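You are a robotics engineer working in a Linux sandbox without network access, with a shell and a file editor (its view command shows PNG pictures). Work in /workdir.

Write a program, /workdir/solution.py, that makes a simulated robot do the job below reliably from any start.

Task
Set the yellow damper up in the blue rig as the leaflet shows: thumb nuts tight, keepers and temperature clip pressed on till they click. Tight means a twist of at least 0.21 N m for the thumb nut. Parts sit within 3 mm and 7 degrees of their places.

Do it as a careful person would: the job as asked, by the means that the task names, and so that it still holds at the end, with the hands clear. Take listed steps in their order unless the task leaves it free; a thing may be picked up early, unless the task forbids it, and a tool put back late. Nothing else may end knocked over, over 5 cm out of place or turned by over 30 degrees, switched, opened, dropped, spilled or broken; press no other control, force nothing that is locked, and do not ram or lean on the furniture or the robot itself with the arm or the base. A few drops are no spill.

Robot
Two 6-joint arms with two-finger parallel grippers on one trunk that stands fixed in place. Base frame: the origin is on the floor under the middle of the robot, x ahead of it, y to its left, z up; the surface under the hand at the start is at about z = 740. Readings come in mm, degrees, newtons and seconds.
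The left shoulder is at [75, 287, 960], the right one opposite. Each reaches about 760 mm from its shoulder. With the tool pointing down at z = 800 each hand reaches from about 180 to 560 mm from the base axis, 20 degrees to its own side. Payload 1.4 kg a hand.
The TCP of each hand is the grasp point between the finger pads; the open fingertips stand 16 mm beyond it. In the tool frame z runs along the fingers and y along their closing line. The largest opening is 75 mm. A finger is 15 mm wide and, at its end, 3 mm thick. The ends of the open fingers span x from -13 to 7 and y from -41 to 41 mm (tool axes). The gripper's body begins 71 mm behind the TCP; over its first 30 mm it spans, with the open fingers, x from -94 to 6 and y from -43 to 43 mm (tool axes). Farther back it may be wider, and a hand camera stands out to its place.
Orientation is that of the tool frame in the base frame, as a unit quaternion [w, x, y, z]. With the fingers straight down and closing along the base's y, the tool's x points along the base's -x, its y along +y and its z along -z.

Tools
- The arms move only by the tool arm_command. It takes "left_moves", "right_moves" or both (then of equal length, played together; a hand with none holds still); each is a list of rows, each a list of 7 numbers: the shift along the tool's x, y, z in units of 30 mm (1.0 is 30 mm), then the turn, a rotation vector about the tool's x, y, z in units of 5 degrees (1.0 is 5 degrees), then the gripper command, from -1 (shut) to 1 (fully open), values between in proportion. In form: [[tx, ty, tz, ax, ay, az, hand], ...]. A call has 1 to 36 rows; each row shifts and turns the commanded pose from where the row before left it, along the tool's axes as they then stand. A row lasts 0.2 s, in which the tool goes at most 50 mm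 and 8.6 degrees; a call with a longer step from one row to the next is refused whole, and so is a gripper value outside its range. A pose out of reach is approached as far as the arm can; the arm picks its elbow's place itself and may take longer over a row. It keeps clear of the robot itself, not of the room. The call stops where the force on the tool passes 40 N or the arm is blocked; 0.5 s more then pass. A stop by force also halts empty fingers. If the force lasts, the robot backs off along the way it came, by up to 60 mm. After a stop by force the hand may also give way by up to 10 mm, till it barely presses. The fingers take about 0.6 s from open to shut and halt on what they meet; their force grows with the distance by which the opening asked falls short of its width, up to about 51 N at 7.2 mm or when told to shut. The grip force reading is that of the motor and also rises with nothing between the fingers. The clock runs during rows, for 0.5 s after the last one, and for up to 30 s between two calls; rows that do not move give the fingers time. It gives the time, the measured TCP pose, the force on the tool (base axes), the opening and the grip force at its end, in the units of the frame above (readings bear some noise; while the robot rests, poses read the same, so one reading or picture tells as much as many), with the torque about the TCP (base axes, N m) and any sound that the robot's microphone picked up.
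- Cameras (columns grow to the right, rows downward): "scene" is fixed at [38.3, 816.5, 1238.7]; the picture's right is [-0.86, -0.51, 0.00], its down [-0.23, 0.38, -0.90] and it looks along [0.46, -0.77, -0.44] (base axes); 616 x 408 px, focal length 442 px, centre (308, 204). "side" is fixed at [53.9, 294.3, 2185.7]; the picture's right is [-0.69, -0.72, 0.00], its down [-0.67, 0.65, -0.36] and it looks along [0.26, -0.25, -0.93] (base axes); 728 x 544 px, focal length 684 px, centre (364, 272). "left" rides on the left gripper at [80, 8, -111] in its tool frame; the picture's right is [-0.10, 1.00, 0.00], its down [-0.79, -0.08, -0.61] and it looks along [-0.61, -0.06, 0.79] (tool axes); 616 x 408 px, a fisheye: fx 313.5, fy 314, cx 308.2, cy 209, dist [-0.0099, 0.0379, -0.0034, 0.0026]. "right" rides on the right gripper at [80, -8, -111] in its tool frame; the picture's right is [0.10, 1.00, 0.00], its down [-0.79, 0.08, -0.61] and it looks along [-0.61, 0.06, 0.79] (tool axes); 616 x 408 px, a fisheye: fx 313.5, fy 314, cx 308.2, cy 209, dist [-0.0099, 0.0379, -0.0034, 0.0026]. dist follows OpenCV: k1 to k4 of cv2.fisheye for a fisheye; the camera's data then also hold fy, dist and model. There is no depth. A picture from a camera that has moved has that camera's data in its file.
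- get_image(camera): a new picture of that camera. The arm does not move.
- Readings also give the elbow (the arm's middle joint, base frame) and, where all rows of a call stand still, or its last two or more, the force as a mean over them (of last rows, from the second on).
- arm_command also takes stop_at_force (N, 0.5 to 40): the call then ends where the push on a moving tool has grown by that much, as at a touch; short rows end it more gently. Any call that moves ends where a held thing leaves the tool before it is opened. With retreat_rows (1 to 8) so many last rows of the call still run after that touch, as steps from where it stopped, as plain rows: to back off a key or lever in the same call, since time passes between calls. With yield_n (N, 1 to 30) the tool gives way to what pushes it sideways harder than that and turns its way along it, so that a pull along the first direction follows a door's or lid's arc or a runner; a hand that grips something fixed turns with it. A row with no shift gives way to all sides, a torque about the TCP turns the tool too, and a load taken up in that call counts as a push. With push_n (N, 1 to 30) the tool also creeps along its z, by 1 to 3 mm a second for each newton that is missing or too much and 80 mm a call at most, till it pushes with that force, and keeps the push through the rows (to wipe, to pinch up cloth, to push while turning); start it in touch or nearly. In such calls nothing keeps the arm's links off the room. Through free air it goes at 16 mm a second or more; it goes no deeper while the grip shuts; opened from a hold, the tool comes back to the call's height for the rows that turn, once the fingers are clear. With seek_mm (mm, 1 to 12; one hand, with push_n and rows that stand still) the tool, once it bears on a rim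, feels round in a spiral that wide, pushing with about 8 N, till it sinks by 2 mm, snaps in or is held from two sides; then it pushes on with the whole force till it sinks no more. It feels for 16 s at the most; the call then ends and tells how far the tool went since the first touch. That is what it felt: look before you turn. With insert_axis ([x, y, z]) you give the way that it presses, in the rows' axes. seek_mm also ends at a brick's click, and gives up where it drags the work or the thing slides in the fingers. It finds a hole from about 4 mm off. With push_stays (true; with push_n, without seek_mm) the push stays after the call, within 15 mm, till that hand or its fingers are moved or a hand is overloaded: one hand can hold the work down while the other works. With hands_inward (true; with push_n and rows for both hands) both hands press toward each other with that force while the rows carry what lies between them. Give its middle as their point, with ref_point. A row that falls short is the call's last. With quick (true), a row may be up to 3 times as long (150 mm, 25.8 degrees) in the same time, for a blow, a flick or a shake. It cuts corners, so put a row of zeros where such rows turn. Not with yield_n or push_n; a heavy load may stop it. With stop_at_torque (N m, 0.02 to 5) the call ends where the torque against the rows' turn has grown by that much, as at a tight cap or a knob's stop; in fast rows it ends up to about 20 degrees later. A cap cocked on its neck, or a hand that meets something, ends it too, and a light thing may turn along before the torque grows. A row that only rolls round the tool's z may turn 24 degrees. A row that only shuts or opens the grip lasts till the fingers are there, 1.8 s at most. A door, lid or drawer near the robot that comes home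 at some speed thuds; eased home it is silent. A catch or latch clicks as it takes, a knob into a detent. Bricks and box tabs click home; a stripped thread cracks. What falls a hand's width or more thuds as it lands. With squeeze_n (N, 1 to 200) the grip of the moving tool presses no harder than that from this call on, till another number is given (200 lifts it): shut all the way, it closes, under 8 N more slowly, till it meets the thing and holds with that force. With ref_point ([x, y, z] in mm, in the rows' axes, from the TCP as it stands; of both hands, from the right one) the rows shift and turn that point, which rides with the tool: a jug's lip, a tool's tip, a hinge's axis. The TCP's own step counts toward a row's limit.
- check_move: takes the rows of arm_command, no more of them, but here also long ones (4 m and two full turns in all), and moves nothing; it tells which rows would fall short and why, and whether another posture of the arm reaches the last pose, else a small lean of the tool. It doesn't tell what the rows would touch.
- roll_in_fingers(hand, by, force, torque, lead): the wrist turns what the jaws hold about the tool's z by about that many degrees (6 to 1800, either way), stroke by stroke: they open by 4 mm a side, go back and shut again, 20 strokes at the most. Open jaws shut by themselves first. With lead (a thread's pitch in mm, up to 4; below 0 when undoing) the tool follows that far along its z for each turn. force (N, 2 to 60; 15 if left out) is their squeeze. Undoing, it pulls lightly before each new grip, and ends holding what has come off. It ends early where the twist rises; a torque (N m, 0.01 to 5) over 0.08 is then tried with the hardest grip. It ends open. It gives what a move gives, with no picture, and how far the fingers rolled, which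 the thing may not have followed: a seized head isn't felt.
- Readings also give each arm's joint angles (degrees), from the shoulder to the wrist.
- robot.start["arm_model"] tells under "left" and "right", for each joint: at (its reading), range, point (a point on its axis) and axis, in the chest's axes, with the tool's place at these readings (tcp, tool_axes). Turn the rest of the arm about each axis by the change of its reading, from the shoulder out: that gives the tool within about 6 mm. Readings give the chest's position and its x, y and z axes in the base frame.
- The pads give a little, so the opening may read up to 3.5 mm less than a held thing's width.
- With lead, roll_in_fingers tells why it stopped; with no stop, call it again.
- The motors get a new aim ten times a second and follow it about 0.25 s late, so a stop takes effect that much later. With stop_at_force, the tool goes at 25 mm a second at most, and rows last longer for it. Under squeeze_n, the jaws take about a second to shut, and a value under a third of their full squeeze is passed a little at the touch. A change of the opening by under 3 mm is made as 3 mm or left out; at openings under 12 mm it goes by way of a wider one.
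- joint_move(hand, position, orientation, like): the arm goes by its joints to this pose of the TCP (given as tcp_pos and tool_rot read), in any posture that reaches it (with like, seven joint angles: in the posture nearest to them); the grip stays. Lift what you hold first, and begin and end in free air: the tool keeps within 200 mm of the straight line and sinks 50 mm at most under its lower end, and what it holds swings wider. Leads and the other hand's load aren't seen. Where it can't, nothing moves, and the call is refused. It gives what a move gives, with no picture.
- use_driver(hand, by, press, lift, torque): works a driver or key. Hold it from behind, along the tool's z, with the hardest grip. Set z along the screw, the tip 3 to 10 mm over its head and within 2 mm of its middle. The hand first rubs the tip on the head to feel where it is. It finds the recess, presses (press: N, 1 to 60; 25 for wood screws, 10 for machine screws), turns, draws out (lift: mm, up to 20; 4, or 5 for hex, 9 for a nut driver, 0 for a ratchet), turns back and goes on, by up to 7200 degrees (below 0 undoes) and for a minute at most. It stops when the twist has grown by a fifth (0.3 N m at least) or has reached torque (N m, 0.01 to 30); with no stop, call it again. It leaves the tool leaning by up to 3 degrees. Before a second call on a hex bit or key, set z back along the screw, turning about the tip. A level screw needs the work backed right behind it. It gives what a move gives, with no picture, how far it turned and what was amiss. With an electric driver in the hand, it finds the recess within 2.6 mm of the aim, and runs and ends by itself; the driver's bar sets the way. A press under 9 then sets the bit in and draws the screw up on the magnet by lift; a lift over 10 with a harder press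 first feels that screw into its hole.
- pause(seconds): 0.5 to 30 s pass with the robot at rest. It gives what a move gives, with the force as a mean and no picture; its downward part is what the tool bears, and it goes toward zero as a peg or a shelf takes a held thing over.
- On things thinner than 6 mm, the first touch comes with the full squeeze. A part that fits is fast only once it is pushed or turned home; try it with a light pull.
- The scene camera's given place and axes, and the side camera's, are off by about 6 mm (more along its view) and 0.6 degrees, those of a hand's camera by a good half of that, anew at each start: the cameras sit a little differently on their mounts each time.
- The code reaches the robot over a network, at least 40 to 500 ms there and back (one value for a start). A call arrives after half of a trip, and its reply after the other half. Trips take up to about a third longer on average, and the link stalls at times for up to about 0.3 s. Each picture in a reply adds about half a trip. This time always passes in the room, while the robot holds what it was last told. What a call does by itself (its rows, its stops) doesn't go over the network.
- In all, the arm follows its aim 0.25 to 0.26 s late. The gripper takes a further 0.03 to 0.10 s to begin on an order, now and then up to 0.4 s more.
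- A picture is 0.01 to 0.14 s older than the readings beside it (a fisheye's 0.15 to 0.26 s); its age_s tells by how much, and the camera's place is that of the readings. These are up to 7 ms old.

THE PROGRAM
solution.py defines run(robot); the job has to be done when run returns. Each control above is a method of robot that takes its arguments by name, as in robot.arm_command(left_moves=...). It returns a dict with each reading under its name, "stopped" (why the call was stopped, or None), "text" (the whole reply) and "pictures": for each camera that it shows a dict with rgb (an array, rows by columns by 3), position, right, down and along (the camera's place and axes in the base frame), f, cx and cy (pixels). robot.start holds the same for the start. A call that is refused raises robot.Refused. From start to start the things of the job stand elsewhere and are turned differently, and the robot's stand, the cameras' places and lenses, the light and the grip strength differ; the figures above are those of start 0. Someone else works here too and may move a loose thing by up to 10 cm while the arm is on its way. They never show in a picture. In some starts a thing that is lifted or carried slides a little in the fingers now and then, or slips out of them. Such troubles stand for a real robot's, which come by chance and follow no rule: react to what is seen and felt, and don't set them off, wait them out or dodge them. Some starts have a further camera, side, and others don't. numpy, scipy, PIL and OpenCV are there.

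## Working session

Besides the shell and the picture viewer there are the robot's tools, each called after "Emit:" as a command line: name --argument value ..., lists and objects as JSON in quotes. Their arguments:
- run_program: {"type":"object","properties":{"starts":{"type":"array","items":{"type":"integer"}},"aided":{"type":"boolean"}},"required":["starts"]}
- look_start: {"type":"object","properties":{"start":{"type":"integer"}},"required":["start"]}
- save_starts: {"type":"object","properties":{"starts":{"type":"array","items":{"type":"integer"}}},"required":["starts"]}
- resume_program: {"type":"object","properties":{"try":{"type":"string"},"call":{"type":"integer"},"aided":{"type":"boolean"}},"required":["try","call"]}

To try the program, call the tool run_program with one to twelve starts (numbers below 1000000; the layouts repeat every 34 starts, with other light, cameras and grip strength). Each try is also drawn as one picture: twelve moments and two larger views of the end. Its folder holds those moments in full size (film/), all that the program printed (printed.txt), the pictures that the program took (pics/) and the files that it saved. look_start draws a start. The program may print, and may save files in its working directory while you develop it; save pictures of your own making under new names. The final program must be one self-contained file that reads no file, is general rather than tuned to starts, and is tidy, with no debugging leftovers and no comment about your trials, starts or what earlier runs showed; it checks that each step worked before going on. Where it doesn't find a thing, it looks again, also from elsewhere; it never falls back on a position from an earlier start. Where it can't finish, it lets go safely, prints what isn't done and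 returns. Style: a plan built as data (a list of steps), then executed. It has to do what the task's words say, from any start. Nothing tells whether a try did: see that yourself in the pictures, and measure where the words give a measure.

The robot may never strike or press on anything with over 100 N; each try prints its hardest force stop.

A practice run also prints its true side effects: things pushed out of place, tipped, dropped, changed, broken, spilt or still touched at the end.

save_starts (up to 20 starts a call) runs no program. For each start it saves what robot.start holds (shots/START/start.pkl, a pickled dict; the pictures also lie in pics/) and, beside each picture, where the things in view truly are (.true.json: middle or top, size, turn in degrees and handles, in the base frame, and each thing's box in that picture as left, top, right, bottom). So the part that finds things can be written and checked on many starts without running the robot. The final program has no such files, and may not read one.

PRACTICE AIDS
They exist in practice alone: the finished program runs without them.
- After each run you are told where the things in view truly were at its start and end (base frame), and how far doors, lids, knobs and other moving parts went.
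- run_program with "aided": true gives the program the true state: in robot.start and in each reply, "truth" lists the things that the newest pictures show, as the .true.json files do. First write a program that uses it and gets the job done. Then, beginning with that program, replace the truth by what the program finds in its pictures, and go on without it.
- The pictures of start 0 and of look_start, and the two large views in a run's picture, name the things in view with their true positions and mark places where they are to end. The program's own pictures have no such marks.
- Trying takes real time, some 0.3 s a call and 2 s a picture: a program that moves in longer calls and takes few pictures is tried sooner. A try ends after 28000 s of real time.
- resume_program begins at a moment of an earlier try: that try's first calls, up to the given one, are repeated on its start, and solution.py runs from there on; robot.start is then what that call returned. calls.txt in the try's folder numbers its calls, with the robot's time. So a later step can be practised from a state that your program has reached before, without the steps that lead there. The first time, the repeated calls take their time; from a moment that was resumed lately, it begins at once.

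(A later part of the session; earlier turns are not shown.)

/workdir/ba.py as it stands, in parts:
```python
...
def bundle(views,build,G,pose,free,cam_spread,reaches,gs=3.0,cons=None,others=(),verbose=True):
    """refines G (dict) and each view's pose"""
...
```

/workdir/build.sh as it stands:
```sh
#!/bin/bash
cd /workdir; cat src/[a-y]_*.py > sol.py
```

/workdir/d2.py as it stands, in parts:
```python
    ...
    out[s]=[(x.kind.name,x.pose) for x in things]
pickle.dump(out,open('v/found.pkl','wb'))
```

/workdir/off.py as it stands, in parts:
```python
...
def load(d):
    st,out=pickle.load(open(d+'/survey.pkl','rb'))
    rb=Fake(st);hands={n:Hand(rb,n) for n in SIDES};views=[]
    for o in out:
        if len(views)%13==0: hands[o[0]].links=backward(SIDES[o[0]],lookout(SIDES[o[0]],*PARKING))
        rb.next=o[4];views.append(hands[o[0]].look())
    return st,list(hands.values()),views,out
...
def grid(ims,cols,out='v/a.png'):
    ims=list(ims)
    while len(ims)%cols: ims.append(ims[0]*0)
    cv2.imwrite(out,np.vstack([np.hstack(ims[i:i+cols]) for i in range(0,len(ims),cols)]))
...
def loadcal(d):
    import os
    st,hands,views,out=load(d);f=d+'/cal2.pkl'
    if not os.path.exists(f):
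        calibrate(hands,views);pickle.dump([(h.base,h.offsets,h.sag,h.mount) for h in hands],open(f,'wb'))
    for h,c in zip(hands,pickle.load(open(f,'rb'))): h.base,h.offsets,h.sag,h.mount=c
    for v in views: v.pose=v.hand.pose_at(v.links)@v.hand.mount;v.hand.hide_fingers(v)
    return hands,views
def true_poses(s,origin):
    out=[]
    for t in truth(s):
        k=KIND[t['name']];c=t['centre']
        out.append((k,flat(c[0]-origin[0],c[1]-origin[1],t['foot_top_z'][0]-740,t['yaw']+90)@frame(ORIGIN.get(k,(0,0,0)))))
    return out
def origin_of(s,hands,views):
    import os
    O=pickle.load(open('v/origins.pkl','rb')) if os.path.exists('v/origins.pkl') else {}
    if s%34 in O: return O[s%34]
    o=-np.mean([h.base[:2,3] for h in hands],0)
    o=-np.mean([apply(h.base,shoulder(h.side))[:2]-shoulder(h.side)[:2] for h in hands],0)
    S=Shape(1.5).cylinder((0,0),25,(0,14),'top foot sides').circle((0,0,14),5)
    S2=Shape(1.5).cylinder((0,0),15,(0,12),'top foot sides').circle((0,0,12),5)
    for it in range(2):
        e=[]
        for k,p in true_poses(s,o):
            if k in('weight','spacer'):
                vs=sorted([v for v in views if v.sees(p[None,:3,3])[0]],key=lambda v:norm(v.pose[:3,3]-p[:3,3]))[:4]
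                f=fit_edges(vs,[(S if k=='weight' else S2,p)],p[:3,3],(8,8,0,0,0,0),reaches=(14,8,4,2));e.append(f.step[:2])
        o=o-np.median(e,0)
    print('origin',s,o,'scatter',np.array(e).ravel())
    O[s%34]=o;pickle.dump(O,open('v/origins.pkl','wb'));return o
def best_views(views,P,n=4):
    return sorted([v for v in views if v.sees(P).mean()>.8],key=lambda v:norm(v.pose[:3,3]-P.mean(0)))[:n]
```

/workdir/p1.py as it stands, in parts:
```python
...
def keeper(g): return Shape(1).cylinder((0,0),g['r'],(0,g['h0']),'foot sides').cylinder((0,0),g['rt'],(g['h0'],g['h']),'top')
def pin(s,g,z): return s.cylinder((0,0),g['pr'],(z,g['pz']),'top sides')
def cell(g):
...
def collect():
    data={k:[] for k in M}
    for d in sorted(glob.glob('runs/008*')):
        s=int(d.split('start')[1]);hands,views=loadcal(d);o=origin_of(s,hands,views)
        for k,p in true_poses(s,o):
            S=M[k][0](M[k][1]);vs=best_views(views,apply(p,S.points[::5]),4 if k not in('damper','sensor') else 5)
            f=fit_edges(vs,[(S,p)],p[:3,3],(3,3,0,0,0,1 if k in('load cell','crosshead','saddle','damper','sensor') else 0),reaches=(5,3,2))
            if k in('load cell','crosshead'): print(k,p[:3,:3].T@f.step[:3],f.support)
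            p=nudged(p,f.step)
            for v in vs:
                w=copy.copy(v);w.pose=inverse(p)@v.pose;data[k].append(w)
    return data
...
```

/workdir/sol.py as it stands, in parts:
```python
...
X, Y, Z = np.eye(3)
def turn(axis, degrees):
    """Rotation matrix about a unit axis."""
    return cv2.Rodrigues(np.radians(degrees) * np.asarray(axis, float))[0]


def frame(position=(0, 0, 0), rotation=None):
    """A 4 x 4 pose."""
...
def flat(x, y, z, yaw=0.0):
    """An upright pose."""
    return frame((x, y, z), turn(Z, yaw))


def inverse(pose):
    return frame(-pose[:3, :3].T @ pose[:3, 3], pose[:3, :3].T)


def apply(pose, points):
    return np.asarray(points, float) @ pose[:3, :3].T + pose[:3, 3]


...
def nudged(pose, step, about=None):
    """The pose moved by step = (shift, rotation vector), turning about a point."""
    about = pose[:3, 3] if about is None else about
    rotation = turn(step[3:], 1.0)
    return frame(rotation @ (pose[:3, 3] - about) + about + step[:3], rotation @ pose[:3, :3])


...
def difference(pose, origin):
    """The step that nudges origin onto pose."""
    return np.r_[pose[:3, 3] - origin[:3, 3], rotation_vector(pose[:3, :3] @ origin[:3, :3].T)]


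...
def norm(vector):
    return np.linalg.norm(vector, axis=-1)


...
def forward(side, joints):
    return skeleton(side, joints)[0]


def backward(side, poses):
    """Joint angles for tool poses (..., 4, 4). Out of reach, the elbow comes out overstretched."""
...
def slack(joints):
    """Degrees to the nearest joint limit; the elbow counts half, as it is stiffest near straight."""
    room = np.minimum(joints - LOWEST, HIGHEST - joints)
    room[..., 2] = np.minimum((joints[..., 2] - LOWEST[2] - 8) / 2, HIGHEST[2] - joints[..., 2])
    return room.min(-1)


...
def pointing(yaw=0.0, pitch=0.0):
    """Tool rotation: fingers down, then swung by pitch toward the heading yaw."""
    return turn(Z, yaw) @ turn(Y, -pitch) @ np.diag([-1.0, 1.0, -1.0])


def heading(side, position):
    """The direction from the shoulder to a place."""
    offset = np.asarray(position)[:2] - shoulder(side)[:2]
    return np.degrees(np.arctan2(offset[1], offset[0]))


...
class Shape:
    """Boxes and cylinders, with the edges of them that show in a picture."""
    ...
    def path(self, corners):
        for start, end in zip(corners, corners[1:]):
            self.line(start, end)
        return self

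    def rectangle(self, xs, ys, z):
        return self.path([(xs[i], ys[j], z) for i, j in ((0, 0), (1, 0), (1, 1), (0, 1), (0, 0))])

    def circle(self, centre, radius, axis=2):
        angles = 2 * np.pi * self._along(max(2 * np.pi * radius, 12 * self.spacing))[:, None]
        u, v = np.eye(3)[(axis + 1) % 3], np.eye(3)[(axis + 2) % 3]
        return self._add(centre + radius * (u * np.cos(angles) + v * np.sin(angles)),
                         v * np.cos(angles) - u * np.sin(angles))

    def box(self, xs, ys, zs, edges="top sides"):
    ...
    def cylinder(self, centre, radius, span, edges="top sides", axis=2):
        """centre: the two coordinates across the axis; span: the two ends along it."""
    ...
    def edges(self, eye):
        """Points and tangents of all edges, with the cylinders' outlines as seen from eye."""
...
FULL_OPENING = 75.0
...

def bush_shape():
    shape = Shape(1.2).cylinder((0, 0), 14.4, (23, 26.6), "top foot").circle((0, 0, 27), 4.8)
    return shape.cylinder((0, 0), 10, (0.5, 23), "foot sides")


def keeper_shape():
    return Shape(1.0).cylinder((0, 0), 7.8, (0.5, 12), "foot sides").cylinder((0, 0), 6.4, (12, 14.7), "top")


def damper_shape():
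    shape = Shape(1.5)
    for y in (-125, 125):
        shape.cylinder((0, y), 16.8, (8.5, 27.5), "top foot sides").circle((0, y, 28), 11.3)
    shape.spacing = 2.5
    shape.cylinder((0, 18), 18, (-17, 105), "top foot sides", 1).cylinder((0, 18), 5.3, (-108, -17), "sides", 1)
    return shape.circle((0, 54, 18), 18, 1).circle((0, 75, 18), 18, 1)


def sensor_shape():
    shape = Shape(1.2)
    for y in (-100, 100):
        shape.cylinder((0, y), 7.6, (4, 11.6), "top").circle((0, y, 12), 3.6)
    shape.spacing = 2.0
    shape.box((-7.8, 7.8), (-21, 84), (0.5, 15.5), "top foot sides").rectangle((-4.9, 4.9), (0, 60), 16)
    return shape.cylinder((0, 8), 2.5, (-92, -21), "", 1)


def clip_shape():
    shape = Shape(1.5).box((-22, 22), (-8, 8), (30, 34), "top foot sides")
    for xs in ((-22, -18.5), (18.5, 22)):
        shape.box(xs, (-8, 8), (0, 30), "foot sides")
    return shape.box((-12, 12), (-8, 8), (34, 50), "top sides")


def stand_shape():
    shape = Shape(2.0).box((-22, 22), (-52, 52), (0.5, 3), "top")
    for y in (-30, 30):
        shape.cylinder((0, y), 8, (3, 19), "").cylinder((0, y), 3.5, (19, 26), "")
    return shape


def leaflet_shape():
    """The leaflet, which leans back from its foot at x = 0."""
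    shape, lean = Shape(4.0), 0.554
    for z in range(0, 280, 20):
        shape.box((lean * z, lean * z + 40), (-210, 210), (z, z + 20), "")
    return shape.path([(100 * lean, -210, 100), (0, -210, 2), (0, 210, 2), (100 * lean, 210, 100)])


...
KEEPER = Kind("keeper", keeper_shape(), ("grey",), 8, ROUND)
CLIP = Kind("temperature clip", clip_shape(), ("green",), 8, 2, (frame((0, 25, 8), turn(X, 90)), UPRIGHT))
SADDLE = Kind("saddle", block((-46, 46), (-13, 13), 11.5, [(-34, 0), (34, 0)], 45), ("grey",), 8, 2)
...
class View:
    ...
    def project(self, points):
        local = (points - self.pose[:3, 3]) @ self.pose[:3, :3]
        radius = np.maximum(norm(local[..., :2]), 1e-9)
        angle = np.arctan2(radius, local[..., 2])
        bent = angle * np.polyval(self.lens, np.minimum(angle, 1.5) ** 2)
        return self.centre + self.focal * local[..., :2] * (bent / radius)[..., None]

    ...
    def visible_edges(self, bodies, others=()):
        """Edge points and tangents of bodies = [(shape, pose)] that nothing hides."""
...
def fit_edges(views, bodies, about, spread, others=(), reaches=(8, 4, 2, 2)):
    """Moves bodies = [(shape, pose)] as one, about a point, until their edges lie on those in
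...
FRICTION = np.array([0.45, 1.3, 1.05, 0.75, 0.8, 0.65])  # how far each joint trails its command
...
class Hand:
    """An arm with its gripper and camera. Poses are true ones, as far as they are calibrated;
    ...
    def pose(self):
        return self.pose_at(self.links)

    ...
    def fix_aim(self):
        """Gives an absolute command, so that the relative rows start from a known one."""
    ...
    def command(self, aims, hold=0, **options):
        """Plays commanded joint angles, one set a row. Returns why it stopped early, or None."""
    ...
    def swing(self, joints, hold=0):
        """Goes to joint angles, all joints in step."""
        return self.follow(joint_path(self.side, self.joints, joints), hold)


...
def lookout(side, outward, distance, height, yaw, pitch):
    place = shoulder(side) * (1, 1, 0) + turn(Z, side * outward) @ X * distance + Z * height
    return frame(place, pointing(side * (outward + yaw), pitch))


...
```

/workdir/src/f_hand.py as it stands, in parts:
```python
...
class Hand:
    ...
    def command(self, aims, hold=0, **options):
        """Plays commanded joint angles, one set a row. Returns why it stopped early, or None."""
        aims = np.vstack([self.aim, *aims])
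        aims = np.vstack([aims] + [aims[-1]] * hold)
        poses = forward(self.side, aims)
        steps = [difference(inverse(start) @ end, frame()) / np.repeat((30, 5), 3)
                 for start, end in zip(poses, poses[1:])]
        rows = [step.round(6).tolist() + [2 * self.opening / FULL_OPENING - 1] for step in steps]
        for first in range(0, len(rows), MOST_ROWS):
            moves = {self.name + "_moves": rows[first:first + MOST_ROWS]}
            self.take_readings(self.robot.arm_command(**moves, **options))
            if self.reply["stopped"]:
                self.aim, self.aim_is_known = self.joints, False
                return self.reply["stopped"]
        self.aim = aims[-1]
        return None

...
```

```bash
cd /workdir && cat > p3.py <<'E'
from off import *
from ba import bundle
from p1 import bush,keeper,damper,sensor
def stand(g):
    s=Shape(1.5).box((-g['w'],g['w']),(-g['l'],g['l']),(0,g['h']),'top')
    for y in (-g['a'],g['a']): s.cylinder((0,y),g['r'],(g['z']-2.4,g['z']),'top').circle((0,y,g['z']),5.5)
    return s
def clip(g):
    d=(-g['d'],g['d']);s=Shape(1.2).box((-g['w'],g['w']),d,(g['z1'],g['z2']),'top foot sides')
    for xs in ((-g['o'],-g['i']),(g['i'],g['o'])): s.box(xs,d,(0,g['z1']),'foot sides')
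    return s.box((-g['b'],g['b']),(-g['e'],g['e']),(g['z2'],g['z3']),'top sides')
F=pickle.load(open('v/found.pkl','rb'))
M={'stand':(stand,dict(w=22,l=52,h=3,a=30,r=15.8,z=21.7)),'clip':(clip,dict(d=8,w=22,z1=30,z2=34,o=22,i=18.5,b=12,e=8,z3=50)),
'bush':(bush,dict(r=14.4,h=26.6,h0=23,ri=4.8,rb=10)),'keeper':(keeper,dict(r=8,h0=11,rt=6.5,h=15)),
'damper':(damper,dict(e=125,r=17,ri=11.5,z0=8,z1=28,za=18,R=18,y0=-15,y1=105,rr=6,g0=54,g1=75)),
'sensor':(sensor,dict(e=100,r=8,ri=3.5,z0=4,z1=12,w=8,h=16,y0=-20,y1=85,rr=2.5,lw=4,l0=0,l1=60))}
data={k:[] for k in M}
for d in sorted(glob.glob('runs/008*')):
    s=int(d.split('start')[1]);hands,views=loadcal(d);T=true_poses(s,origin_of(s,0,0))
    a,b=[p[:3,3] for k,p in T if k=='washer'];print(norm(a-b))
    P=[('stand',flat(*(a+b)[:2]/2,0,np.degrees(np.arctan2(*(a-b)[1::-1]))+90))]+[('clip',p) for k,p in F[s] if 'clip' in k]+[(k,p) for k,p in T if k in M]
    for k,p in P:
        S=M[k][0](M[k][1]);vs=best_views(views,apply(p,S.points[::5]),4)
        f=fit_edges(vs,[(S,p)],p[:3,3],(3,3,0,0,0,1),reaches=(5,3,2));p=nudged(p,f.step)
        for v in vs:
            w=copy.copy(v);w.pose=inverse(p)@v.pose;data[k].append(w)
ims=[]
for k,(b,G) in M.items():
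    print(k,end=': ');V=data[k]
    for it in range(4):
        G=bundle(V,b,G,frame(),list(G),[.4,.4,.01,.02,.02,.1] if k!='clip' else [.4,.01,.4,.02,.2,.02],(8,5,3,2) if it==0 else (3,2),gs=3,verbose=it==3)
    for v in sorted(V,key=lambda v:norm(v.pose[:3,3]))[:2]:
        S=b(G);u=v.project(S.edges(v.pose[:3,3])[0]);c=(u.min(0)+u.max(0))/2;w=np.ptp(u,axis=0).max()*1.2+8;z=380/w
        im=cv2.warpAffine(v.rgb[...,::-1].copy(),np.array([[z,0,190-c[0]*z],[0,z,190-c[1]*z]]),(380,380),flags=cv2.INTER_CUBIC)
        for q in v.project(v.visible_edges([(S,frame())])[0]): cv2.circle(im,tuple(((q-c)*z+190).round().astype(int)),1,(255,0,255),-1)
        ims.append(im)
grid(ims,4)
E
OMP_NUM_THREADS=1 python p3.py
```

```text
59.90826320300064
60.40695324215582
59.481089431852205
60.00833275470999
59.80802621722272
59.841457201508724
stand: support 0.538 w=25.07(0.03) l=55.13(0.05) h=6.10(0.09) a=30.04(0.04) r=15.58(0.04) z=21.82(0.09)
clip: support 0.67 d=9.34(0.05) w=22.51(0.07) z1=26.37(0.06) z2=30.26(0.06) o=22.76(0.04) i=19.23(0.04) b=11.85(0.05) e=8.05(0.09) z3=47.70(0.08)
bush: support 0.723 r=14.51(0.02) h=24.65(0.06) h0=24.32(0.07) ri=4.89(0.04) rb=10.04(0.04)
keeper: support 0.803 r=7.81(0.04) h0=11.00(3.00) rt=6.30(0.05) h=13.87(0.14)
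damper: support 0.663 e=124.93(0.05) r=16.62(0.03) ri=11.08(0.04) z0=9.08(0.12) z1=27.64(0.08) za=18.35(0.09) R=17.63(0.03) y0=-12.39(0.11) y1=105.48(0.10) rr=4.83(0.05) g0=54.41(0.09) g1=75.34(0.09)
sensor: support 0.692 e=101.01(0.06) r=7.35(0.04) ri=3.67(0.05) z0=4.00(3.00) z1=9.08(0.10) w=7.99(0.02) h=13.09(0.11) y0=-26.69(0.21) y1=84.70(0.12) rr=2.50(3.00) lw=4.90(0.03) l0=-0.35(0.16) l1=60.76(0.15)
```

View /workdir/v/a.png

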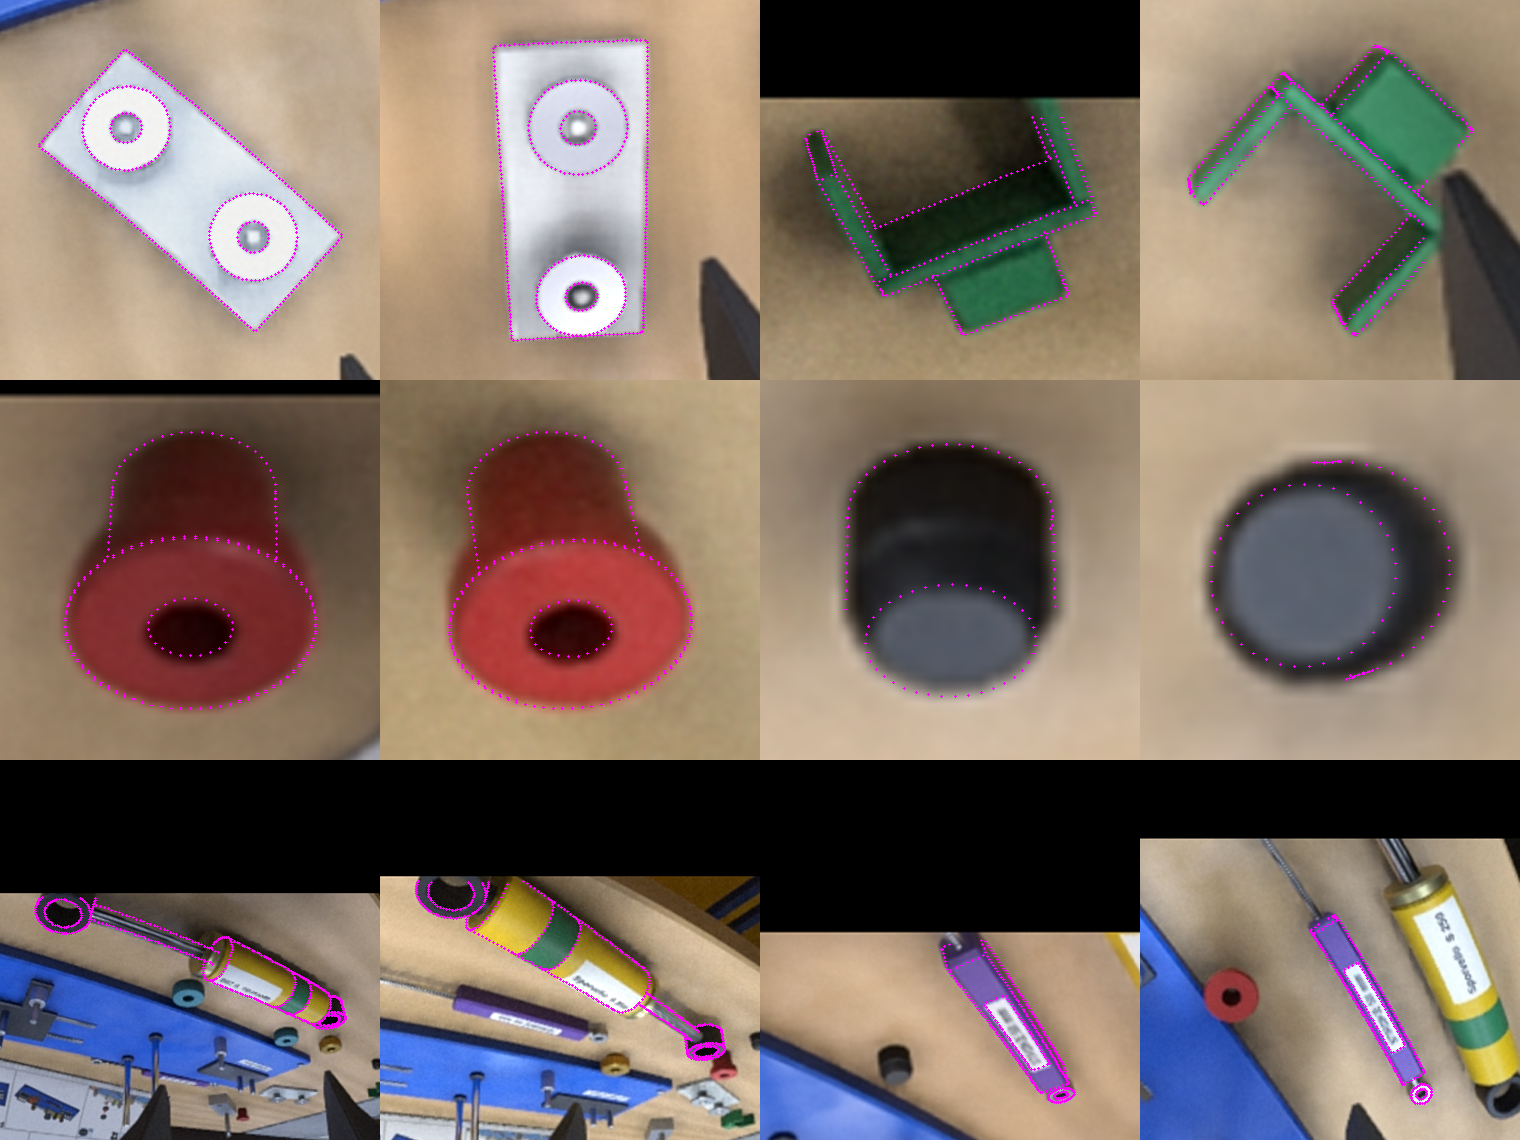

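```bash
cd /workdir && sed -i "s/dict(r=14.4,h=26.6,h0=23,ri=4.8,rb=10)/dict(r=14.4,h=26.6,h0=18,ri=4.8,rb=10)/; s/(8,5,3,2) if it==0 else (3,2)/(8,5,3,2) if it==0 and k in('stand','clip') else (3,2)/; s/y0=-20,y1=85/y0=-21,y1=85/" p3.py && OMP_NUM_THREADS=1 python p3.py | tail -6
```

```text
stand: support 0.538 w=25.07(0.03) l=55.13(0.05) h=6.10(0.09) a=30.04(0.04) r=15.58(0.04) z=21.82(0.09)
clip: support 0.67 d=9.34(0.05) w=22.51(0.07) z1=26.37(0.06) z2=30.26(0.06) o=22.76(0.04) i=19.23(0.04) b=11.85(0.05) e=8.05(0.09) z3=47.70(0.08)
bush: support 0.703 r=14.40(0.02) h=24.88(0.06) h0=19.02(0.12) ri=4.89(0.04) rb=9.90(0.04)
keeper: support 0.803 r=7.81(0.04) h0=11.00(3.00) rt=6.29(0.05) h=13.91(0.14)
damper: support 0.67 e=124.94(0.05) r=16.62(0.03) ri=11.06(0.04) z0=9.09(0.12) z1=27.63(0.08) za=18.13(0.09) R=17.65(0.03) y0=-17.12(0.11) y1=105.44(0.10) rr=5.51(0.05) g0=54.37(0.09) g1=75.31(0.09)
sensor: support 0.685 e=100.97(0.06) r=7.34(0.04) ri=3.68(0.05) z0=4.00(3.00) z1=9.21(0.11) w=8.05(0.02) h=12.63(0.11) y0=-22.78(0.26) y1=85.16(0.11) rr=2.50(3.00) lw=4.90(0.03) l0=-0.34(0.18) l1=60.76(0.17)
```

```bash
cd /workdir && python - <<'E'
s=open('src/d_parts.py').read()
a=s.index('def bush_shape');b=s.index('def leaflet_shape')
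s=s[:a]+'''def bush_shape():
    shape = Shape(1.2).cylinder((0, 0), 14.4, (20.8, 26.7), "top foot").circle((0, 0, 27), 4.9)
    return shape.cylinder((0, 0), 10, (1.8, 20.8), "foot sides")


def keeper_shape():
    return Shape(1.0).cylinder((0, 0), 7.8, (0.8, 13), "foot sides").cylinder((0, 0), 6.3, (13, 14.7), "top")


def damper_shape():
    shape = Shape(1.5)
    for y in (-125, 125):
        shape.cylinder((0, y), 16.6, (9, 27.6), "top foot sides").circle((0, y, 27.6), 11.1)
    shape.spacing = 2.5
    shape.cylinder((0, 18), 17.7, (-17, 105.4), "top foot sides", 1).cylinder((0, 18), 5.5, (-108, -17), "sides", 1)
    return shape.circle((0, 54.4, 18), 17.7, 1).circle((0, 75.3, 18), 17.7, 1)


def sensor_shape():
    shape = Shape(1.2)
    for y in (-100.5, 100.5):
        shape.cylinder((0, y), 7.4, (5, 11), "top").circle((0, y, 11), 3.7)
    shape.spacing = 2.0
    shape.box((-8, 8), (-22, 85), (1.7, 14.5), "top foot sides").rectangle((-4.9, 4.9), (0, 60.5), 15.5)
    return shape.cylinder((0, 8), 2.5, (-93, -22), "", 1)


def clip_shape():
    shape = Shape(1.5).box((-22.6, 22.6), (-9.4, 9.4), (26.4, 30.3), "top foot sides")
    for xs in ((-22.7, -19.2), (19.2, 22.7)):
        shape.box(xs, (-9.4, 9.4), (0, 26.4), "foot sides")
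    return shape.box((-11.9, 11.9), (-8.5, 8.5), (30.3, 47.7), "top sides")


def stand_shape():
    shape = Shape(2.0).box((-25, 25), (-55, 55), (0.5, 6), "top")
    for y in (-30, 30):
        shape.cylinder((0, y), 8, (6, 19), "").cylinder((0, y), 3.5, (19, 26), "")
    return shape


'''+s[b:]
s=s.replace('frame((0, 25, 8), turn(X, 90))','frame((0, 25, 9.7), turn(X, 90))')
open('src/d_parts.py','w').write(s)
E
./build.sh; OMP_NUM_THREADS=1 python d2.py | grep -v 'keeper\|crosshead'
cat > solution.py <<'E'
import sys; sys.path.insert(0,'/workdir')
from sol import *
import pickle,time
np.set_printoptions(suppress=True,precision=2,linewidth=200)
def run(robot):
    h=Hand(robot,'left');h.fix_aim();log=[]
    h.swing(backward(1,lookout(1,-10,520,900,0,25)),3)
    for d,n,hold in [(.1,45,0),(-.1,70,0),(.1,45,2)]:
        for i in range(n):
            h.command([h.aim+d],hold);log.append((h.aim,h.joints,h.force,h.reply['time_s']))
    c=h.aim;log2=[]
    rng=np.random.default_rng(0)
    for i in range(30):
        c=c+rng.normal(size=6)*.3
        amp=np.linspace(1.4,.5,8)*(-1)**np.arange(8)
        h.command([c+a*FRICTION for a in amp for _ in range(1+i//15)]+[c],1);log2.append((h.aim,h.joints))
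    pickle.dump((log,log2),open('st.pkl','wb'))
    p0=forward(1,h.aim)
    for P,yaw in [((x,y,z),yaw) for x,y,z in [(200,0,800),(150,0,800),(100,0,800),(200,0,900),(150,0,900),(200,-80,800),(150,150,800)] for yaw in (-60,0,-130)]:
        p=frame(P,pointing(yaw,0));st=difference(inverse(p0)@p,frame())/np.repeat((30,5),3)
        r=robot.check_move(left_moves=[st.tolist()+[1]])
        print(P,yaw,slack(backward(1,p)).round(),r['text'][:170])
E
```

```text
start 0
  washer stand      | 0.90 0.61 (-85.5 332.2 34) | 0.62 0.39 | 0.67 0.25
  load cell         | 0.70 0.53 (0.0 2.1 1) | 0.91 0.18 | 0.91 0.17
  saddle            | 0.62 0.64 (0.6 -0.1 180) | 0.40 0.39 | 0.42 0.22
  temperature clip  | 0.81 0.64 (-196.9 377.7 -91) | 0.73 0.22 | 0.40 0.16 | 0.50 0.13 | 0.51 0.12 | 0.37 0.12
start 12
  washer stand      | 0.94 0.64 (-76.1 327.5 160) | 0.67 0.41 | 0.71 0.28
  load cell         | 0.65 0.29 (68.2 45.5 179) | 0.84 0.11 | 0.84 0.10
  saddle            | 0.87 0.44 (-0.0 0.3 180) | 0.62 0.24 | 0.61 0.21
  temperature clip  | 0.68 0.64 (-48.1 453.1 63) | 0.66 0.24 | 0.42 0.22 | 0.49 0.19 | 0.48 0.16 | 0.50 0.15
start 19
  washer stand      | 0.93 0.66 (41.6 367.4 17) | 0.66 0.47 | 0.70 0.27
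  load cell         | 0.82 0.19 (-22.2 -54.2 -180) | 0.83 0.15 | 0.83 0.13
  saddle            | 0.80 0.67 (0.3 0.2 -180) | 0.57 0.35 | 0.57 0.35
  temperature clip  | 0.60 0.63 (-81.8 491.2 -102) | 0.52 0.23 | 0.51 0.22 | 0.44 0.19 | 0.45 0.17 | 0.44 0.17
start 22
  washer stand      | 0.92 0.56 (-127.3 314.2 23) | 0.63 0.38 | 0.65 0.34
  load cell         | 0.80 0.50 (0.1 0.2 1) | 0.85 0.12 | 0.85 0.10
  saddle            | 0.82 0.63 (1.2 0.4 0) | 0.56 0.32 | 0.56 0.32
  temperature clip  | 0.60 0.62 (160.0 379.6 -34) | 0.47 0.23 | 0.50 0.18 | 0.48 0.17 | 0.51 0.14 | 0.46 0.14
start 27
  washer stand      | 0.91 0.55 (-80.7 366.0 159) | 0.64 0.39 | 0.70 0.29
  load cell         | 0.83 0.17 (-142.9 -727.7 -105) | 0.66 0.17 | 0.83 0.14
  saddle            | 0.41 0.19 (129.3 794.2 91) | 0.44 0.14 | 0.39 0.10
  temperature clip  | 0.81 0.61 (28.9 339.2 122) | 0.72 0.20 | 0.51 0.15 | 0.52 0.13 | 0.43 0.14 | 0.41 0.15
start 3
  washer stand      | 0.89 0.52 (-39.9 330.3 170) | 0.66 0.35 | 0.75 0.25
  load cell         | 0.78 0.46 (0.5 0.4 -0) | 0.83 0.13 | 0.83 0.13
  saddle            | 0.83 0.57 (0.5 -0.3 0) | 0.55 0.27 | 0.56 0.26
  temperature clip  | 0.54 0.63 (48.0 497.8 22) | 0.46 0.25 | 0.46 0.23 | 0.48 0.21 | 0.47 0.20 | 0.46 0.15
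```

Emit:
run_program --starts '[0]'

```text
start 0: the program crashed; ended at 162 s after 163 calls; force stops 0; side effects: none; picture: runs/009_start0/film.png
truly, at the start (base frame, mm): load cell middle [594.0, 312.0, 775.0], turned -65.0 degrees; crosshead block middle [373.0, -368.0, 775.0], turned 142.0 degrees; test damper middle [298.0, -68.0, 758.0], turned -89.0 degrees; eye spacer middle [378.0, 448.0, 746.0], turned 140.0 degrees; eye bush middle [646.0, 138.0, 753.0], turned 30.0 degrees; eye washer middle [413.0, 335.0, 760.0], turned -57.0 degrees; load weight middle [560.0, -331.0, 747.0], turned 106.0 degrees; eye spacer middle [398.0, -213.0, 746.0], turned -94.0 degrees; eye bush middle [413.0, -89.0, 753.0], turned -24.0 degrees; eye washer middle [446.0, 285.0, 760.0], turned -57.0 degrees; load weight middle [468.0, -519.0, 747.0], turned 161.0 degrees; stroke sensor middle [350.0, -67.0, 748.0], turned -88.0 degrees; load saddle middle [723.0, -280.0, 762.0], turned 171.0 degrees; thumb nut middle [474.0, 434.0, 748.0], turned 126.0 degrees; sensor keeper middle [339.0, 119.0, 747.0], turned -66.0 degrees; thumb nut middle [629.0, -270.0, 748.0], turned 53.0 degrees
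truly, at the end (base frame, mm): load cell middle [594.0, 312.0, 775.0], turned -65.0 degrees; crosshead block middle [373.0, -368.0, 775.0], turned 142.0 degrees; test damper middle [298.0, -68.0, 758.0], turned -89.0 degrees; eye spacer middle [378.0, 448.0, 746.0], turned 140.0 degrees; eye bush middle [646.0, 138.0, 753.0], turned 30.0 degrees; eye washer middle [413.0, 335.0, 760.0], turned -57.0 degrees; load weight middle [560.0, -331.0, 747.0], turned 106.0 degrees; eye spacer middle [398.0, -213.0, 746.0], turned -94.0 degrees; eye bush middle [413.0, -89.0, 753.0], turned -24.0 degrees; eye washer middle [446.0, 285.0, 760.0], turned -57.0 degrees; load weight middle [468.0, -519.0, 747.0], turned 161.0 degrees; stroke sensor middle [350.0, -67.0, 748.0], turned -88.0 degrees; load saddle middle [723.0, -280.0, 762.0], turned 171.0 degrees; thumb nut middle [474.0, 434.0, 748.0], turned 126.0 degrees; sensor keeper middle [339.0, 119.0, 747.0], turned -66.0 degrees; thumb nut middle [629.0, -270.0, 748.0], turned 53.0 degrees
Traceback (most recent call last):
  File "solution.py", line 16, in run
    h.command([c+a*FRICTION for a in amp for _ in range(1+i//15)]+[c],1);log2.append((h.aim,h.joints))
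    ~~~~~~~~~^^^^^^^^^^^^^^^^^^^^^^^^^^^^^^^^^^^^^^^^^^^^^^^^^^^^^^^^^^^
  File "/workdir/sol.py", line 669, in command
    self.take_readings(self.robot.arm_command(**moves, **options))
                       ~~~~~~~~~~~~~~~~~~~~~~^^^^^^^^^^^^^^^^^^^^
Refused: row 2 steps farther than a row can; nothing moved
```

```bash
cd /workdir && python - <<'E'
s=open('src/f_hand.py').read()
a=s.index('        aims = np.vstack([self.aim, *aims])');b=s.index('        for first in range(0, len(rows)')
s=s[:a]+'''        poses, rows = forward(self.side, np.vstack([self.aim, *aims] + [aims[-1]] * hold)), []
        for start, end in zip(poses, poses[1:]):
            step = difference(inverse(start) @ end, frame())
            count = int(max(norm(step[:3]) / 48, norm(step[3:]) / 8.3)) + 1
            for back in range(count):
                shift = turn(step[3:], -back / count) @ step[:3] / count
                rows.append([*(shift / 30).tolist(), *(step[3:] / count / 5).tolist(), 2 * self.opening / FULL_OPENING - 1])
'''+s[b:]
open('src/f_hand.py','w').write(s)
E
./build.sh; sed -i 's/np.linspace(1.4,.5,8)/np.linspace(1.3,.5,8)/; s/for d,n,hold in .*:/for d,n,hold in [(.1,40,0),(-.1,60,0),(.1,45,2)]:/' solution.py
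```

```text
(no output)
```

Emit:
run_program --starts '[0]'

```text
start 0: the program ran to its end; ended at 261 s after 198 calls; force stops 0; side effects: none; picture: runs/010_start0/film.png
truly, at the start (base frame, mm): load cell middle [594.0, 312.0, 775.0], turned -65.0 degrees; crosshead block middle [373.0, -368.0, 775.0], turned 142.0 degrees; test damper middle [298.0, -68.0, 758.0], turned -89.0 degrees; eye spacer middle [378.0, 448.0, 746.0], turned 140.0 degrees; eye bush middle [646.0, 138.0, 753.0], turned 30.0 degrees; eye washer middle [413.0, 335.0, 760.0], turned -57.0 degrees; load weight middle [560.0, -331.0, 747.0], turned 106.0 degrees; eye spacer middle [398.0, -213.0, 746.0], turned -94.0 degrees; eye bush middle [413.0, -89.0, 753.0], turned -24.0 degrees; eye washer middle [446.0, 285.0, 760.0], turned -57.0 degrees; load weight middle [468.0, -519.0, 747.0], turned 161.0 degrees; stroke sensor middle [350.0, -67.0, 748.0], turned -88.0 degrees; load saddle middle [723.0, -280.0, 762.0], turned 171.0 degrees; thumb nut middle [474.0, 434.0, 748.0], turned 126.0 degrees; sensor keeper middle [339.0, 119.0, 747.0], turned -66.0 degrees; thumb nut middle [629.0, -270.0, 748.0], turned 53.0 degrees
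truly, at the end (base frame, mm): load cell middle [594.0, 312.0, 775.0], turned -65.0 degrees; crosshead block middle [373.0, -368.0, 775.0], turned 142.0 degrees; test damper middle [298.0, -68.0, 758.0], turned -89.0 degrees; eye spacer middle [378.0, 448.0, 746.0], turned 140.0 degrees; eye bush middle [646.0, 138.0, 753.0], turned 30.0 degrees; eye washer middle [413.0, 335.0, 760.0], turned -57.0 degrees; load weight middle [560.0, -331.0, 747.0], turned 106.0 degrees; eye spacer middle [398.0, -213.0, 746.0], turned -94.0 degrees; eye bush middle [413.0, -89.0, 753.0], turned -24.0 degrees; eye washer middle [446.0, 285.0, 760.0], turned -57.0 degrees; load weight middle [468.0, -519.0, 747.0], turned 161.0 degrees; stroke sensor middle [350.0, -67.0, 748.0], turned -88.0 degrees; load saddle middle [723.0, -280.0, 762.0], turned 171.0 degrees; thumb nut middle [474.0, 434.0, 748.0], turned 126.0 degrees; sensor keeper middle [339.0, 119.0, 747.0], turned -66.0 degrees; thumb nut middle [629.0, -270.0, 748.0], turned 53.0 degrees
: the arm would meet the robot's body; short by 64.0 mm and 20.0 degrees; no clear posture reaches the last pose from here)
(150, 0, 800) -60 44.0 left hand would fall short: row 1 (row 1: the arm would meet the robot's body; short by 78.0 mm and 10.0 degrees; no clear posture reaches the last pose from here)
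(150, 0, 800) 0 48.0 left hand would fall short: row 1 (row 1: the arm would meet the robot's body; short by 25.0 mm and 1.0 degrees; no clear posture reaches the last pose from here)
(150, 0, 800) -130 46.0 left hand would fall short: row 1 (row 1: the arm would meet the robot's body; short by 105.0 mm and 29.0 degrees; no clear posture reaches the last pose from here)
(100, 0, 800) -60 46.0 left hand would fall short: row 1 (row 1: the arm would meet the robot's body; short by 129.0 mm and 14.0 degrees; no clear posture reaches the last pose from here)
(100, 0, 800) 0 44.0 left hand would fall short: row 1 (row 1: the arm would meet the robot's body; short by 82.0 mm and 3.0 degrees; no clear posture reaches the last pose from here)
(100, 0, 800) -130 47.0 left hand would fall short: row 1 (row 1: the arm would meet the robot's body; short by 146.0 mm and 36.0 degrees; no clear posture reaches the last pose from here)
(200, 0, 900) -60 25.0 every row is in reach
(200, 0, 900) 0 27.0 every row is in reach
(200, 0, 900) -130 27.0 every row is in reach
(150, 0, 900) -60 27.0 every row is in reach
(150, 0, 900) 0 29.0 every row is in reach
(150, 0, 900) -130 28.0 every row is in reach
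(200, -80, 800) -60 28.0 left hand would fall short: row 1 (row 1: the arm would meet the robot's body; short by 27.0 mm and 3.0 degrees; no clear posture reaches the last pose from here)
(200, -80, 800) 0 33.0 every row is in reach
(200, -80, 800) -130 32.0 left hand would fall short: row 1 (row 1: the arm would meet the robot's body; short by 71.0 mm and 20.0 degrees; no clear posture reaches the last pose from here)
(150, 150, 800) -60 30.0 left hand would fall short: row 1 (row 1: the arm would meet the robot's body; short by 70.0 mm and 9.0 degrees; no clear posture reaches the last pose from here)
(150, 150, 800) 0 26.0 left hand would fall short: row 1 (row 1: the arm would meet the robot's body; short by 23.0 mm and 1.0 degrees; no clear posture reaches the last pose from here)
(150, 150, 800) -130 25.0 left hand would fall short: row 1 (row 1: the arm would meet the robot's body; short by 95.0 mm and 29.0 degrees; no clear posture reaches the last pose from here)
```

```bash
cd /workdir && head -5 runs/010_start0/printed.txt | cut -c1-200; cat > plot.py <<'E'
import cv2,numpy as np
def plot(series,w=480,h=300,title='',dots=False):
    im=np.full((h,w,3),255,np.uint8);X=np.concatenate([s[0] for s in series]);Y=np.concatenate([s[1] for s in series])
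    x0,x1,y0,y1=X.min(),X.max()+1e-9,Y.min(),Y.max()+1e-9
    cols=[(200,0,0),(0,0,220),(0,150,0),(0,150,200),(150,0,150),(80,80,80)]
    for i,(x,y) in enumerate(series):
        P=np.c_[10+(np.array(x)-x0)/(x1-x0)*(w-20),h-10-(np.array(y)-y0)/(y1-y0)*(h-35)].astype(np.int32)
        if not dots: cv2.polylines(im,[P],False,cols[i%6],1,cv2.LINE_AA)
        for p in P: cv2.circle(im,tuple(p),2,cols[i%6],-1)
    cv2.putText(im,'%s x %.2f..%.2f y %.2f..%.2f'%(title,x0,x1,y0,y1),(4,14),0,.45,(0,0,0),1,cv2.LINE_AA);cv2.rectangle(im,(0,0),(w-1,h-1),(0,0,0))
    return im
E
cat > s1.py <<'E'
from off import *
from plot import plot
log,log2=pickle.load(open('runs/010_start0/st.pkl','rb'))
A=np.array([l[0] for l in log]);Q=np.array([l[1] for l in log])
grid([plot([(A[s,j]-A[0,j],Q[s,j]-A[0,j]) for s in (slice(0,40),slice(40,100),slice(100,None))],title='J%d'%(j+1)) for j in range(6)],3)
e=np.array([q-a for a,q in log2]);print(e[:15].mean(0),e[:15].std(0),e[15:].mean(0),e[15:].std(0))
E
python s1.py
```

```text
(200, 0, 800) -60 41.0 left hand would fall short: row 1 (row 1: the arm would meet the robot's body; short by 24.0 mm and 3.0 degrees; no clear posture reaches the last pose from here)
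(200, 0, 800) 0 45.0 every row is in reach
(200, 0, 800) -130 45.0 left hand would fall short: row 1 (row 1: the arm would meet the robot's body; short by 64.0 mm and 20.0 degrees; no clear posture reaches the last pose from here)
(150, 0, 800) -60 44.0 left hand would fall short: row 1 (row 1: the arm would meet the robot's body; short by 78.0 mm and 10.0 degrees; no clear posture reaches the last pose from here)
(150, 0, 800) 0 48.0 left hand would fall short: row 1 (row 1: the arm would meet the robot's body; short by 25.0 mm and 1.0 degrees; no clear posture reaches the last pose from here)
[-0.01 -0.54  0.41 -0.05  0.15 -0.17] [0.15 0.17 0.22 0.12 0.19 0.12] [-0.02 -0.    0.35 -0.15  0.06 -0.04] [0.06 0.17 0.3  0.19 0.08 0.07]
```

View /workdir/v/a.png

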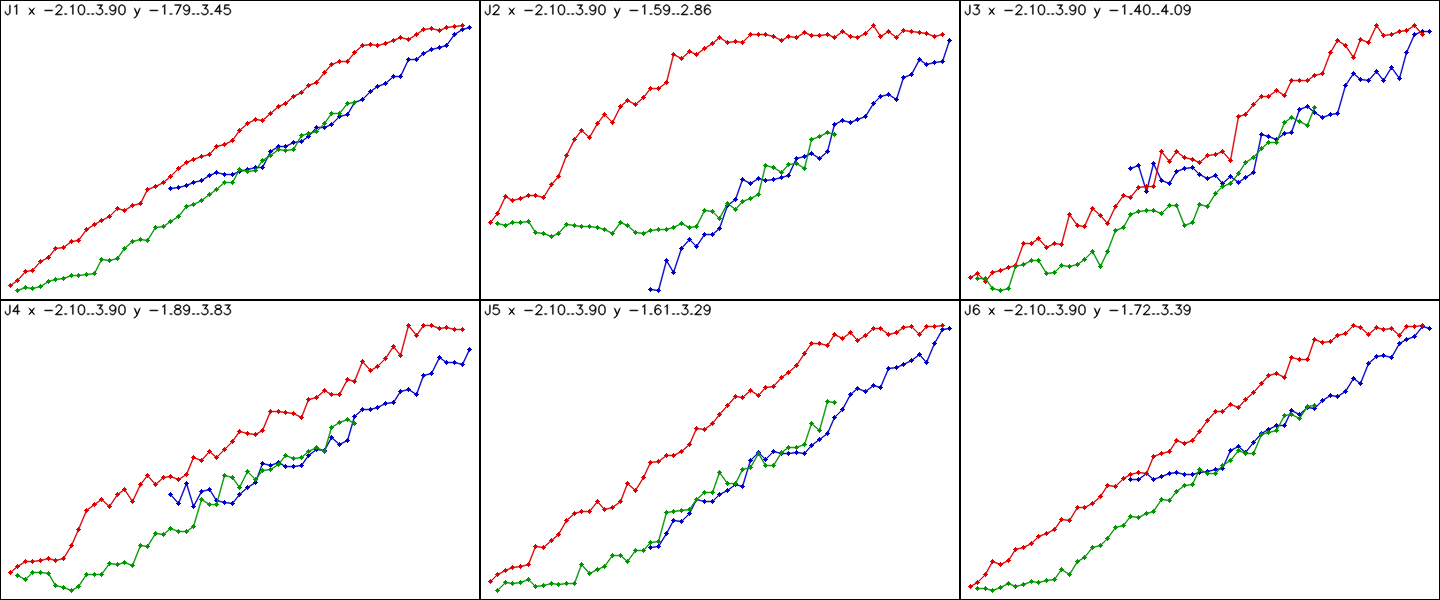

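```bash
cd /workdir && cat > solution.py <<'E'
import sys; sys.path.insert(0,'/workdir')
from sol import *
import pickle,time
np.set_printoptions(suppress=True,precision=2,linewidth=200)
def run(robot):
    h=Hand(robot,'left');h.fix_aim();log=[]
    h.swing(backward(1,lookout(1,-30,400,900,0,15)),3)
    for d,n,hold in [(.1,20,0),(0,6,0),(-.1,25,0)]:
        for i in range(n):
            h.command([h.aim+d],hold);log.append((h.aim,h.joints,{k:v for k,v in h.reply.items() if k.startswith('left')}))
    p0=forward(1,h.aim);rng=np.random.default_rng(0);out=[];t=time.time()
    while len(out)<700 and time.time()-t<400:
        P=rng.uniform((130,-250,750),(330,350,930));p=frame(P,pointing(heading(1,P)+rng.uniform(-115,115),rng.uniform(-35,45)))
        if slack(backward(1,p))<3: continue
        st=difference(inverse(p0)@p,frame())/np.repeat((30,5),3)
        out.append((p,robot.check_move(left_moves=[st.tolist()+[1]])['text']))
    pickle.dump((log,out),open('st.pkl','wb'));print(len(out),time.time()-t)
E
```

```text
(no output)
```

Emit:
run_program --starts '[0]'

```text
start 0: the program ran to its end; ended at 144 s after 753 calls; force stops 0; side effects: none; picture: runs/011_start0/film.png
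truly, at the start (base frame, mm): load cell middle [594.0, 312.0, 775.0], turned -65.0 degrees; crosshead block middle [373.0, -368.0, 775.0], turned 142.0 degrees; test damper middle [298.0, -68.0, 758.0], turned -89.0 degrees; eye spacer middle [378.0, 448.0, 746.0], turned 140.0 degrees; eye bush middle [646.0, 138.0, 753.0], turned 30.0 degrees; eye washer middle [413.0, 335.0, 760.0], turned -57.0 degrees; load weight middle [560.0, -331.0, 747.0], turned 106.0 degrees; eye spacer middle [398.0, -213.0, 746.0], turned -94.0 degrees; eye bush middle [413.0, -89.0, 753.0], turned -24.0 degrees; eye washer middle [446.0, 285.0, 760.0], turned -57.0 degrees; load weight middle [468.0, -519.0, 747.0], turned 161.0 degrees; stroke sensor middle [350.0, -67.0, 748.0], turned -88.0 degrees; load saddle middle [723.0, -280.0, 762.0], turned 171.0 degrees; thumb nut middle [474.0, 434.0, 748.0], turned 126.0 degrees; sensor keeper middle [339.0, 119.0, 747.0], turned -66.0 degrees; thumb nut middle [629.0, -270.0, 748.0], turned 53.0 degrees
truly, at the end (base frame, mm): load cell middle [594.0, 312.0, 775.0], turned -65.0 degrees; crosshead block middle [373.0, -368.0, 775.0], turned 142.0 degrees; test damper middle [298.0, -68.0, 758.0], turned -89.0 degrees; eye spacer middle [378.0, 448.0, 746.0], turned 140.0 degrees; eye bush middle [646.0, 138.0, 753.0], turned 30.0 degrees; eye washer middle [413.0, 335.0, 760.0], turned -57.0 degrees; load weight middle [560.0, -331.0, 747.0], turned 106.0 degrees; eye spacer middle [398.0, -213.0, 746.0], turned -94.0 degrees; eye bush middle [413.0, -89.0, 753.0], turned -24.0 degrees; eye washer middle [446.0, 285.0, 760.0], turned -57.0 degrees; load weight middle [468.0, -519.0, 747.0], turned 161.0 degrees; stroke sensor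 middle [350.0, -67.0, 748.0], turned -88.0 degrees; load saddle middle [723.0, -280.0, 762.0], turned 171.0 degrees; thumb nut middle [474.0, 434.0, 748.0], turned 126.0 degrees; sensor keeper middle [339.0, 119.0, 747.0], turned -66.0 degrees; thumb nut middle [629.0, -270.0, 748.0], turned 53.0 degrees
700 88.74096059799194
```

```bash
cd /workdir && cat > s2.py <<'E'
from off import *
from plot import plot
import re,collections
log,out=pickle.load(open('runs/011_start0/st.pkl','rb'))
A=np.array([l[0] for l in log]);Q=np.array([l[1] for l in log]);R=np.array([np.delete(l[2]['left_joint angles'],2) for l in log]);P=np.array([l[2]['left_tcp_pos'] for l in log])
print(log[3][2]);print('pos res',(forward(1,R)[:,:3,3]-P).mean(0),(forward(1,R)[:,:3,3]-P).std(0),'q',(Q-R).mean(0),(Q-R).std(0));print(P[19:27],R[19:27],Q[19:27])
ims=[plot([(np.arange(len(Q)),Q[:,j]),(np.arange(len(Q)),R[:,j])],title='J%d'%(j+1)) for j in (1,2,3)]
print(collections.Counter(re.sub(r'[\d.]+','#',t)[:110] for p,t in out))
ps=np.array([p for p,t in out]);bad=np.array(['body' in t for p,t in out])
w=ps[:,:3,:3]@np.array([-44,0,-100.])+ps[:,:3,3]
ims+=[plot([(w[~bad][:,i],w[~bad][:,j]),(w[bad][:,i],w[bad][:,j])],dots=True,title='%d %d'%(i,j)) for i,j in((0,1),(0,2),(1,2))]
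grid(ims,3)
E
python s2.py
```

```text
{'left_tcp_pos': [404.4, 102.8, 893.1], 'left_tool_rot': [0.12, 0.259, 0.958, -0.026], 'left_ft_force': [0.1, -0.3, 1.5], 'left_wrist_torque': [-0.02, 0.0, -0.01], 'left_grip_width': 75.0, 'left_finger_force': 0.0, 'left_joint angles': [30.1, 26.1, 0.0, 91.5, 48.4, 90.7, -0.2], 'left_elbow': [178.0, 232.0, 1196.9], "left joints allow a turn about the tool's z of": [120.0, -120.0]}
pos res [-0.    0.05 -0.01] [0.17 0.25 0.23] q [ 0.01 -0.01  0.01 -0.01  0.    0.01] [0.03 0.06 0.08 0.08 0.06 0.07]
[[387.4 108.5 875.1]
 [387.3 108.5 874.9]
 [387.3 108.5 874.8]
 [387.2 108.2 874.5]
 [387.1 108.2 874.5]
 [387.1 108.1 874.4]
 [387.  108.1 874.3]
 [386.4 108.6 874.2]] [[31.2 27.7 93.3 49.6 92.1  0.9]
 [31.2 27.7 93.3 49.6 92.1  0.9]
 [31.2 27.7 93.3 49.6 92.1  0.9]
 [31.2 27.8 93.3 49.6 92.1  0.9]
 [31.2 27.8 93.3 49.6 92.1  0.9]
 [31.2 27.8 93.3 49.6 92.1  0.9]
 [31.2 27.8 93.3 49.7 92.1  0.9]
 [31.2 27.8 93.3 49.8 92.1  1. ]] [[31.14 27.62 93.36 49.6  92.12  0.94]
 [31.15 27.61 93.41 49.55 92.12  0.95]
 [31.15 27.62 93.43 49.53 92.12  0.95]
 [31.23 27.79 93.24 49.69 92.21  1.05]
 [31.23 27.77 93.27 49.69 92.21  1.06]
 [31.25 27.79 93.27 49.67 92.21  1.07]
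 [31.25 27.78 93.31 49.64 92.21  1.08]
 [31.22 27.82 93.27 49.85 92.14  0.94]]
Counter({'every row is in reach': 454, "left hand would fall short: row # (row #: the arm would meet the robot's body; short by # mm and # degrees; no": 245, 'left hand would fall short: row # (row #: the arm would meet the other arm; short by # mm and # degrees; no cl': 1})
```

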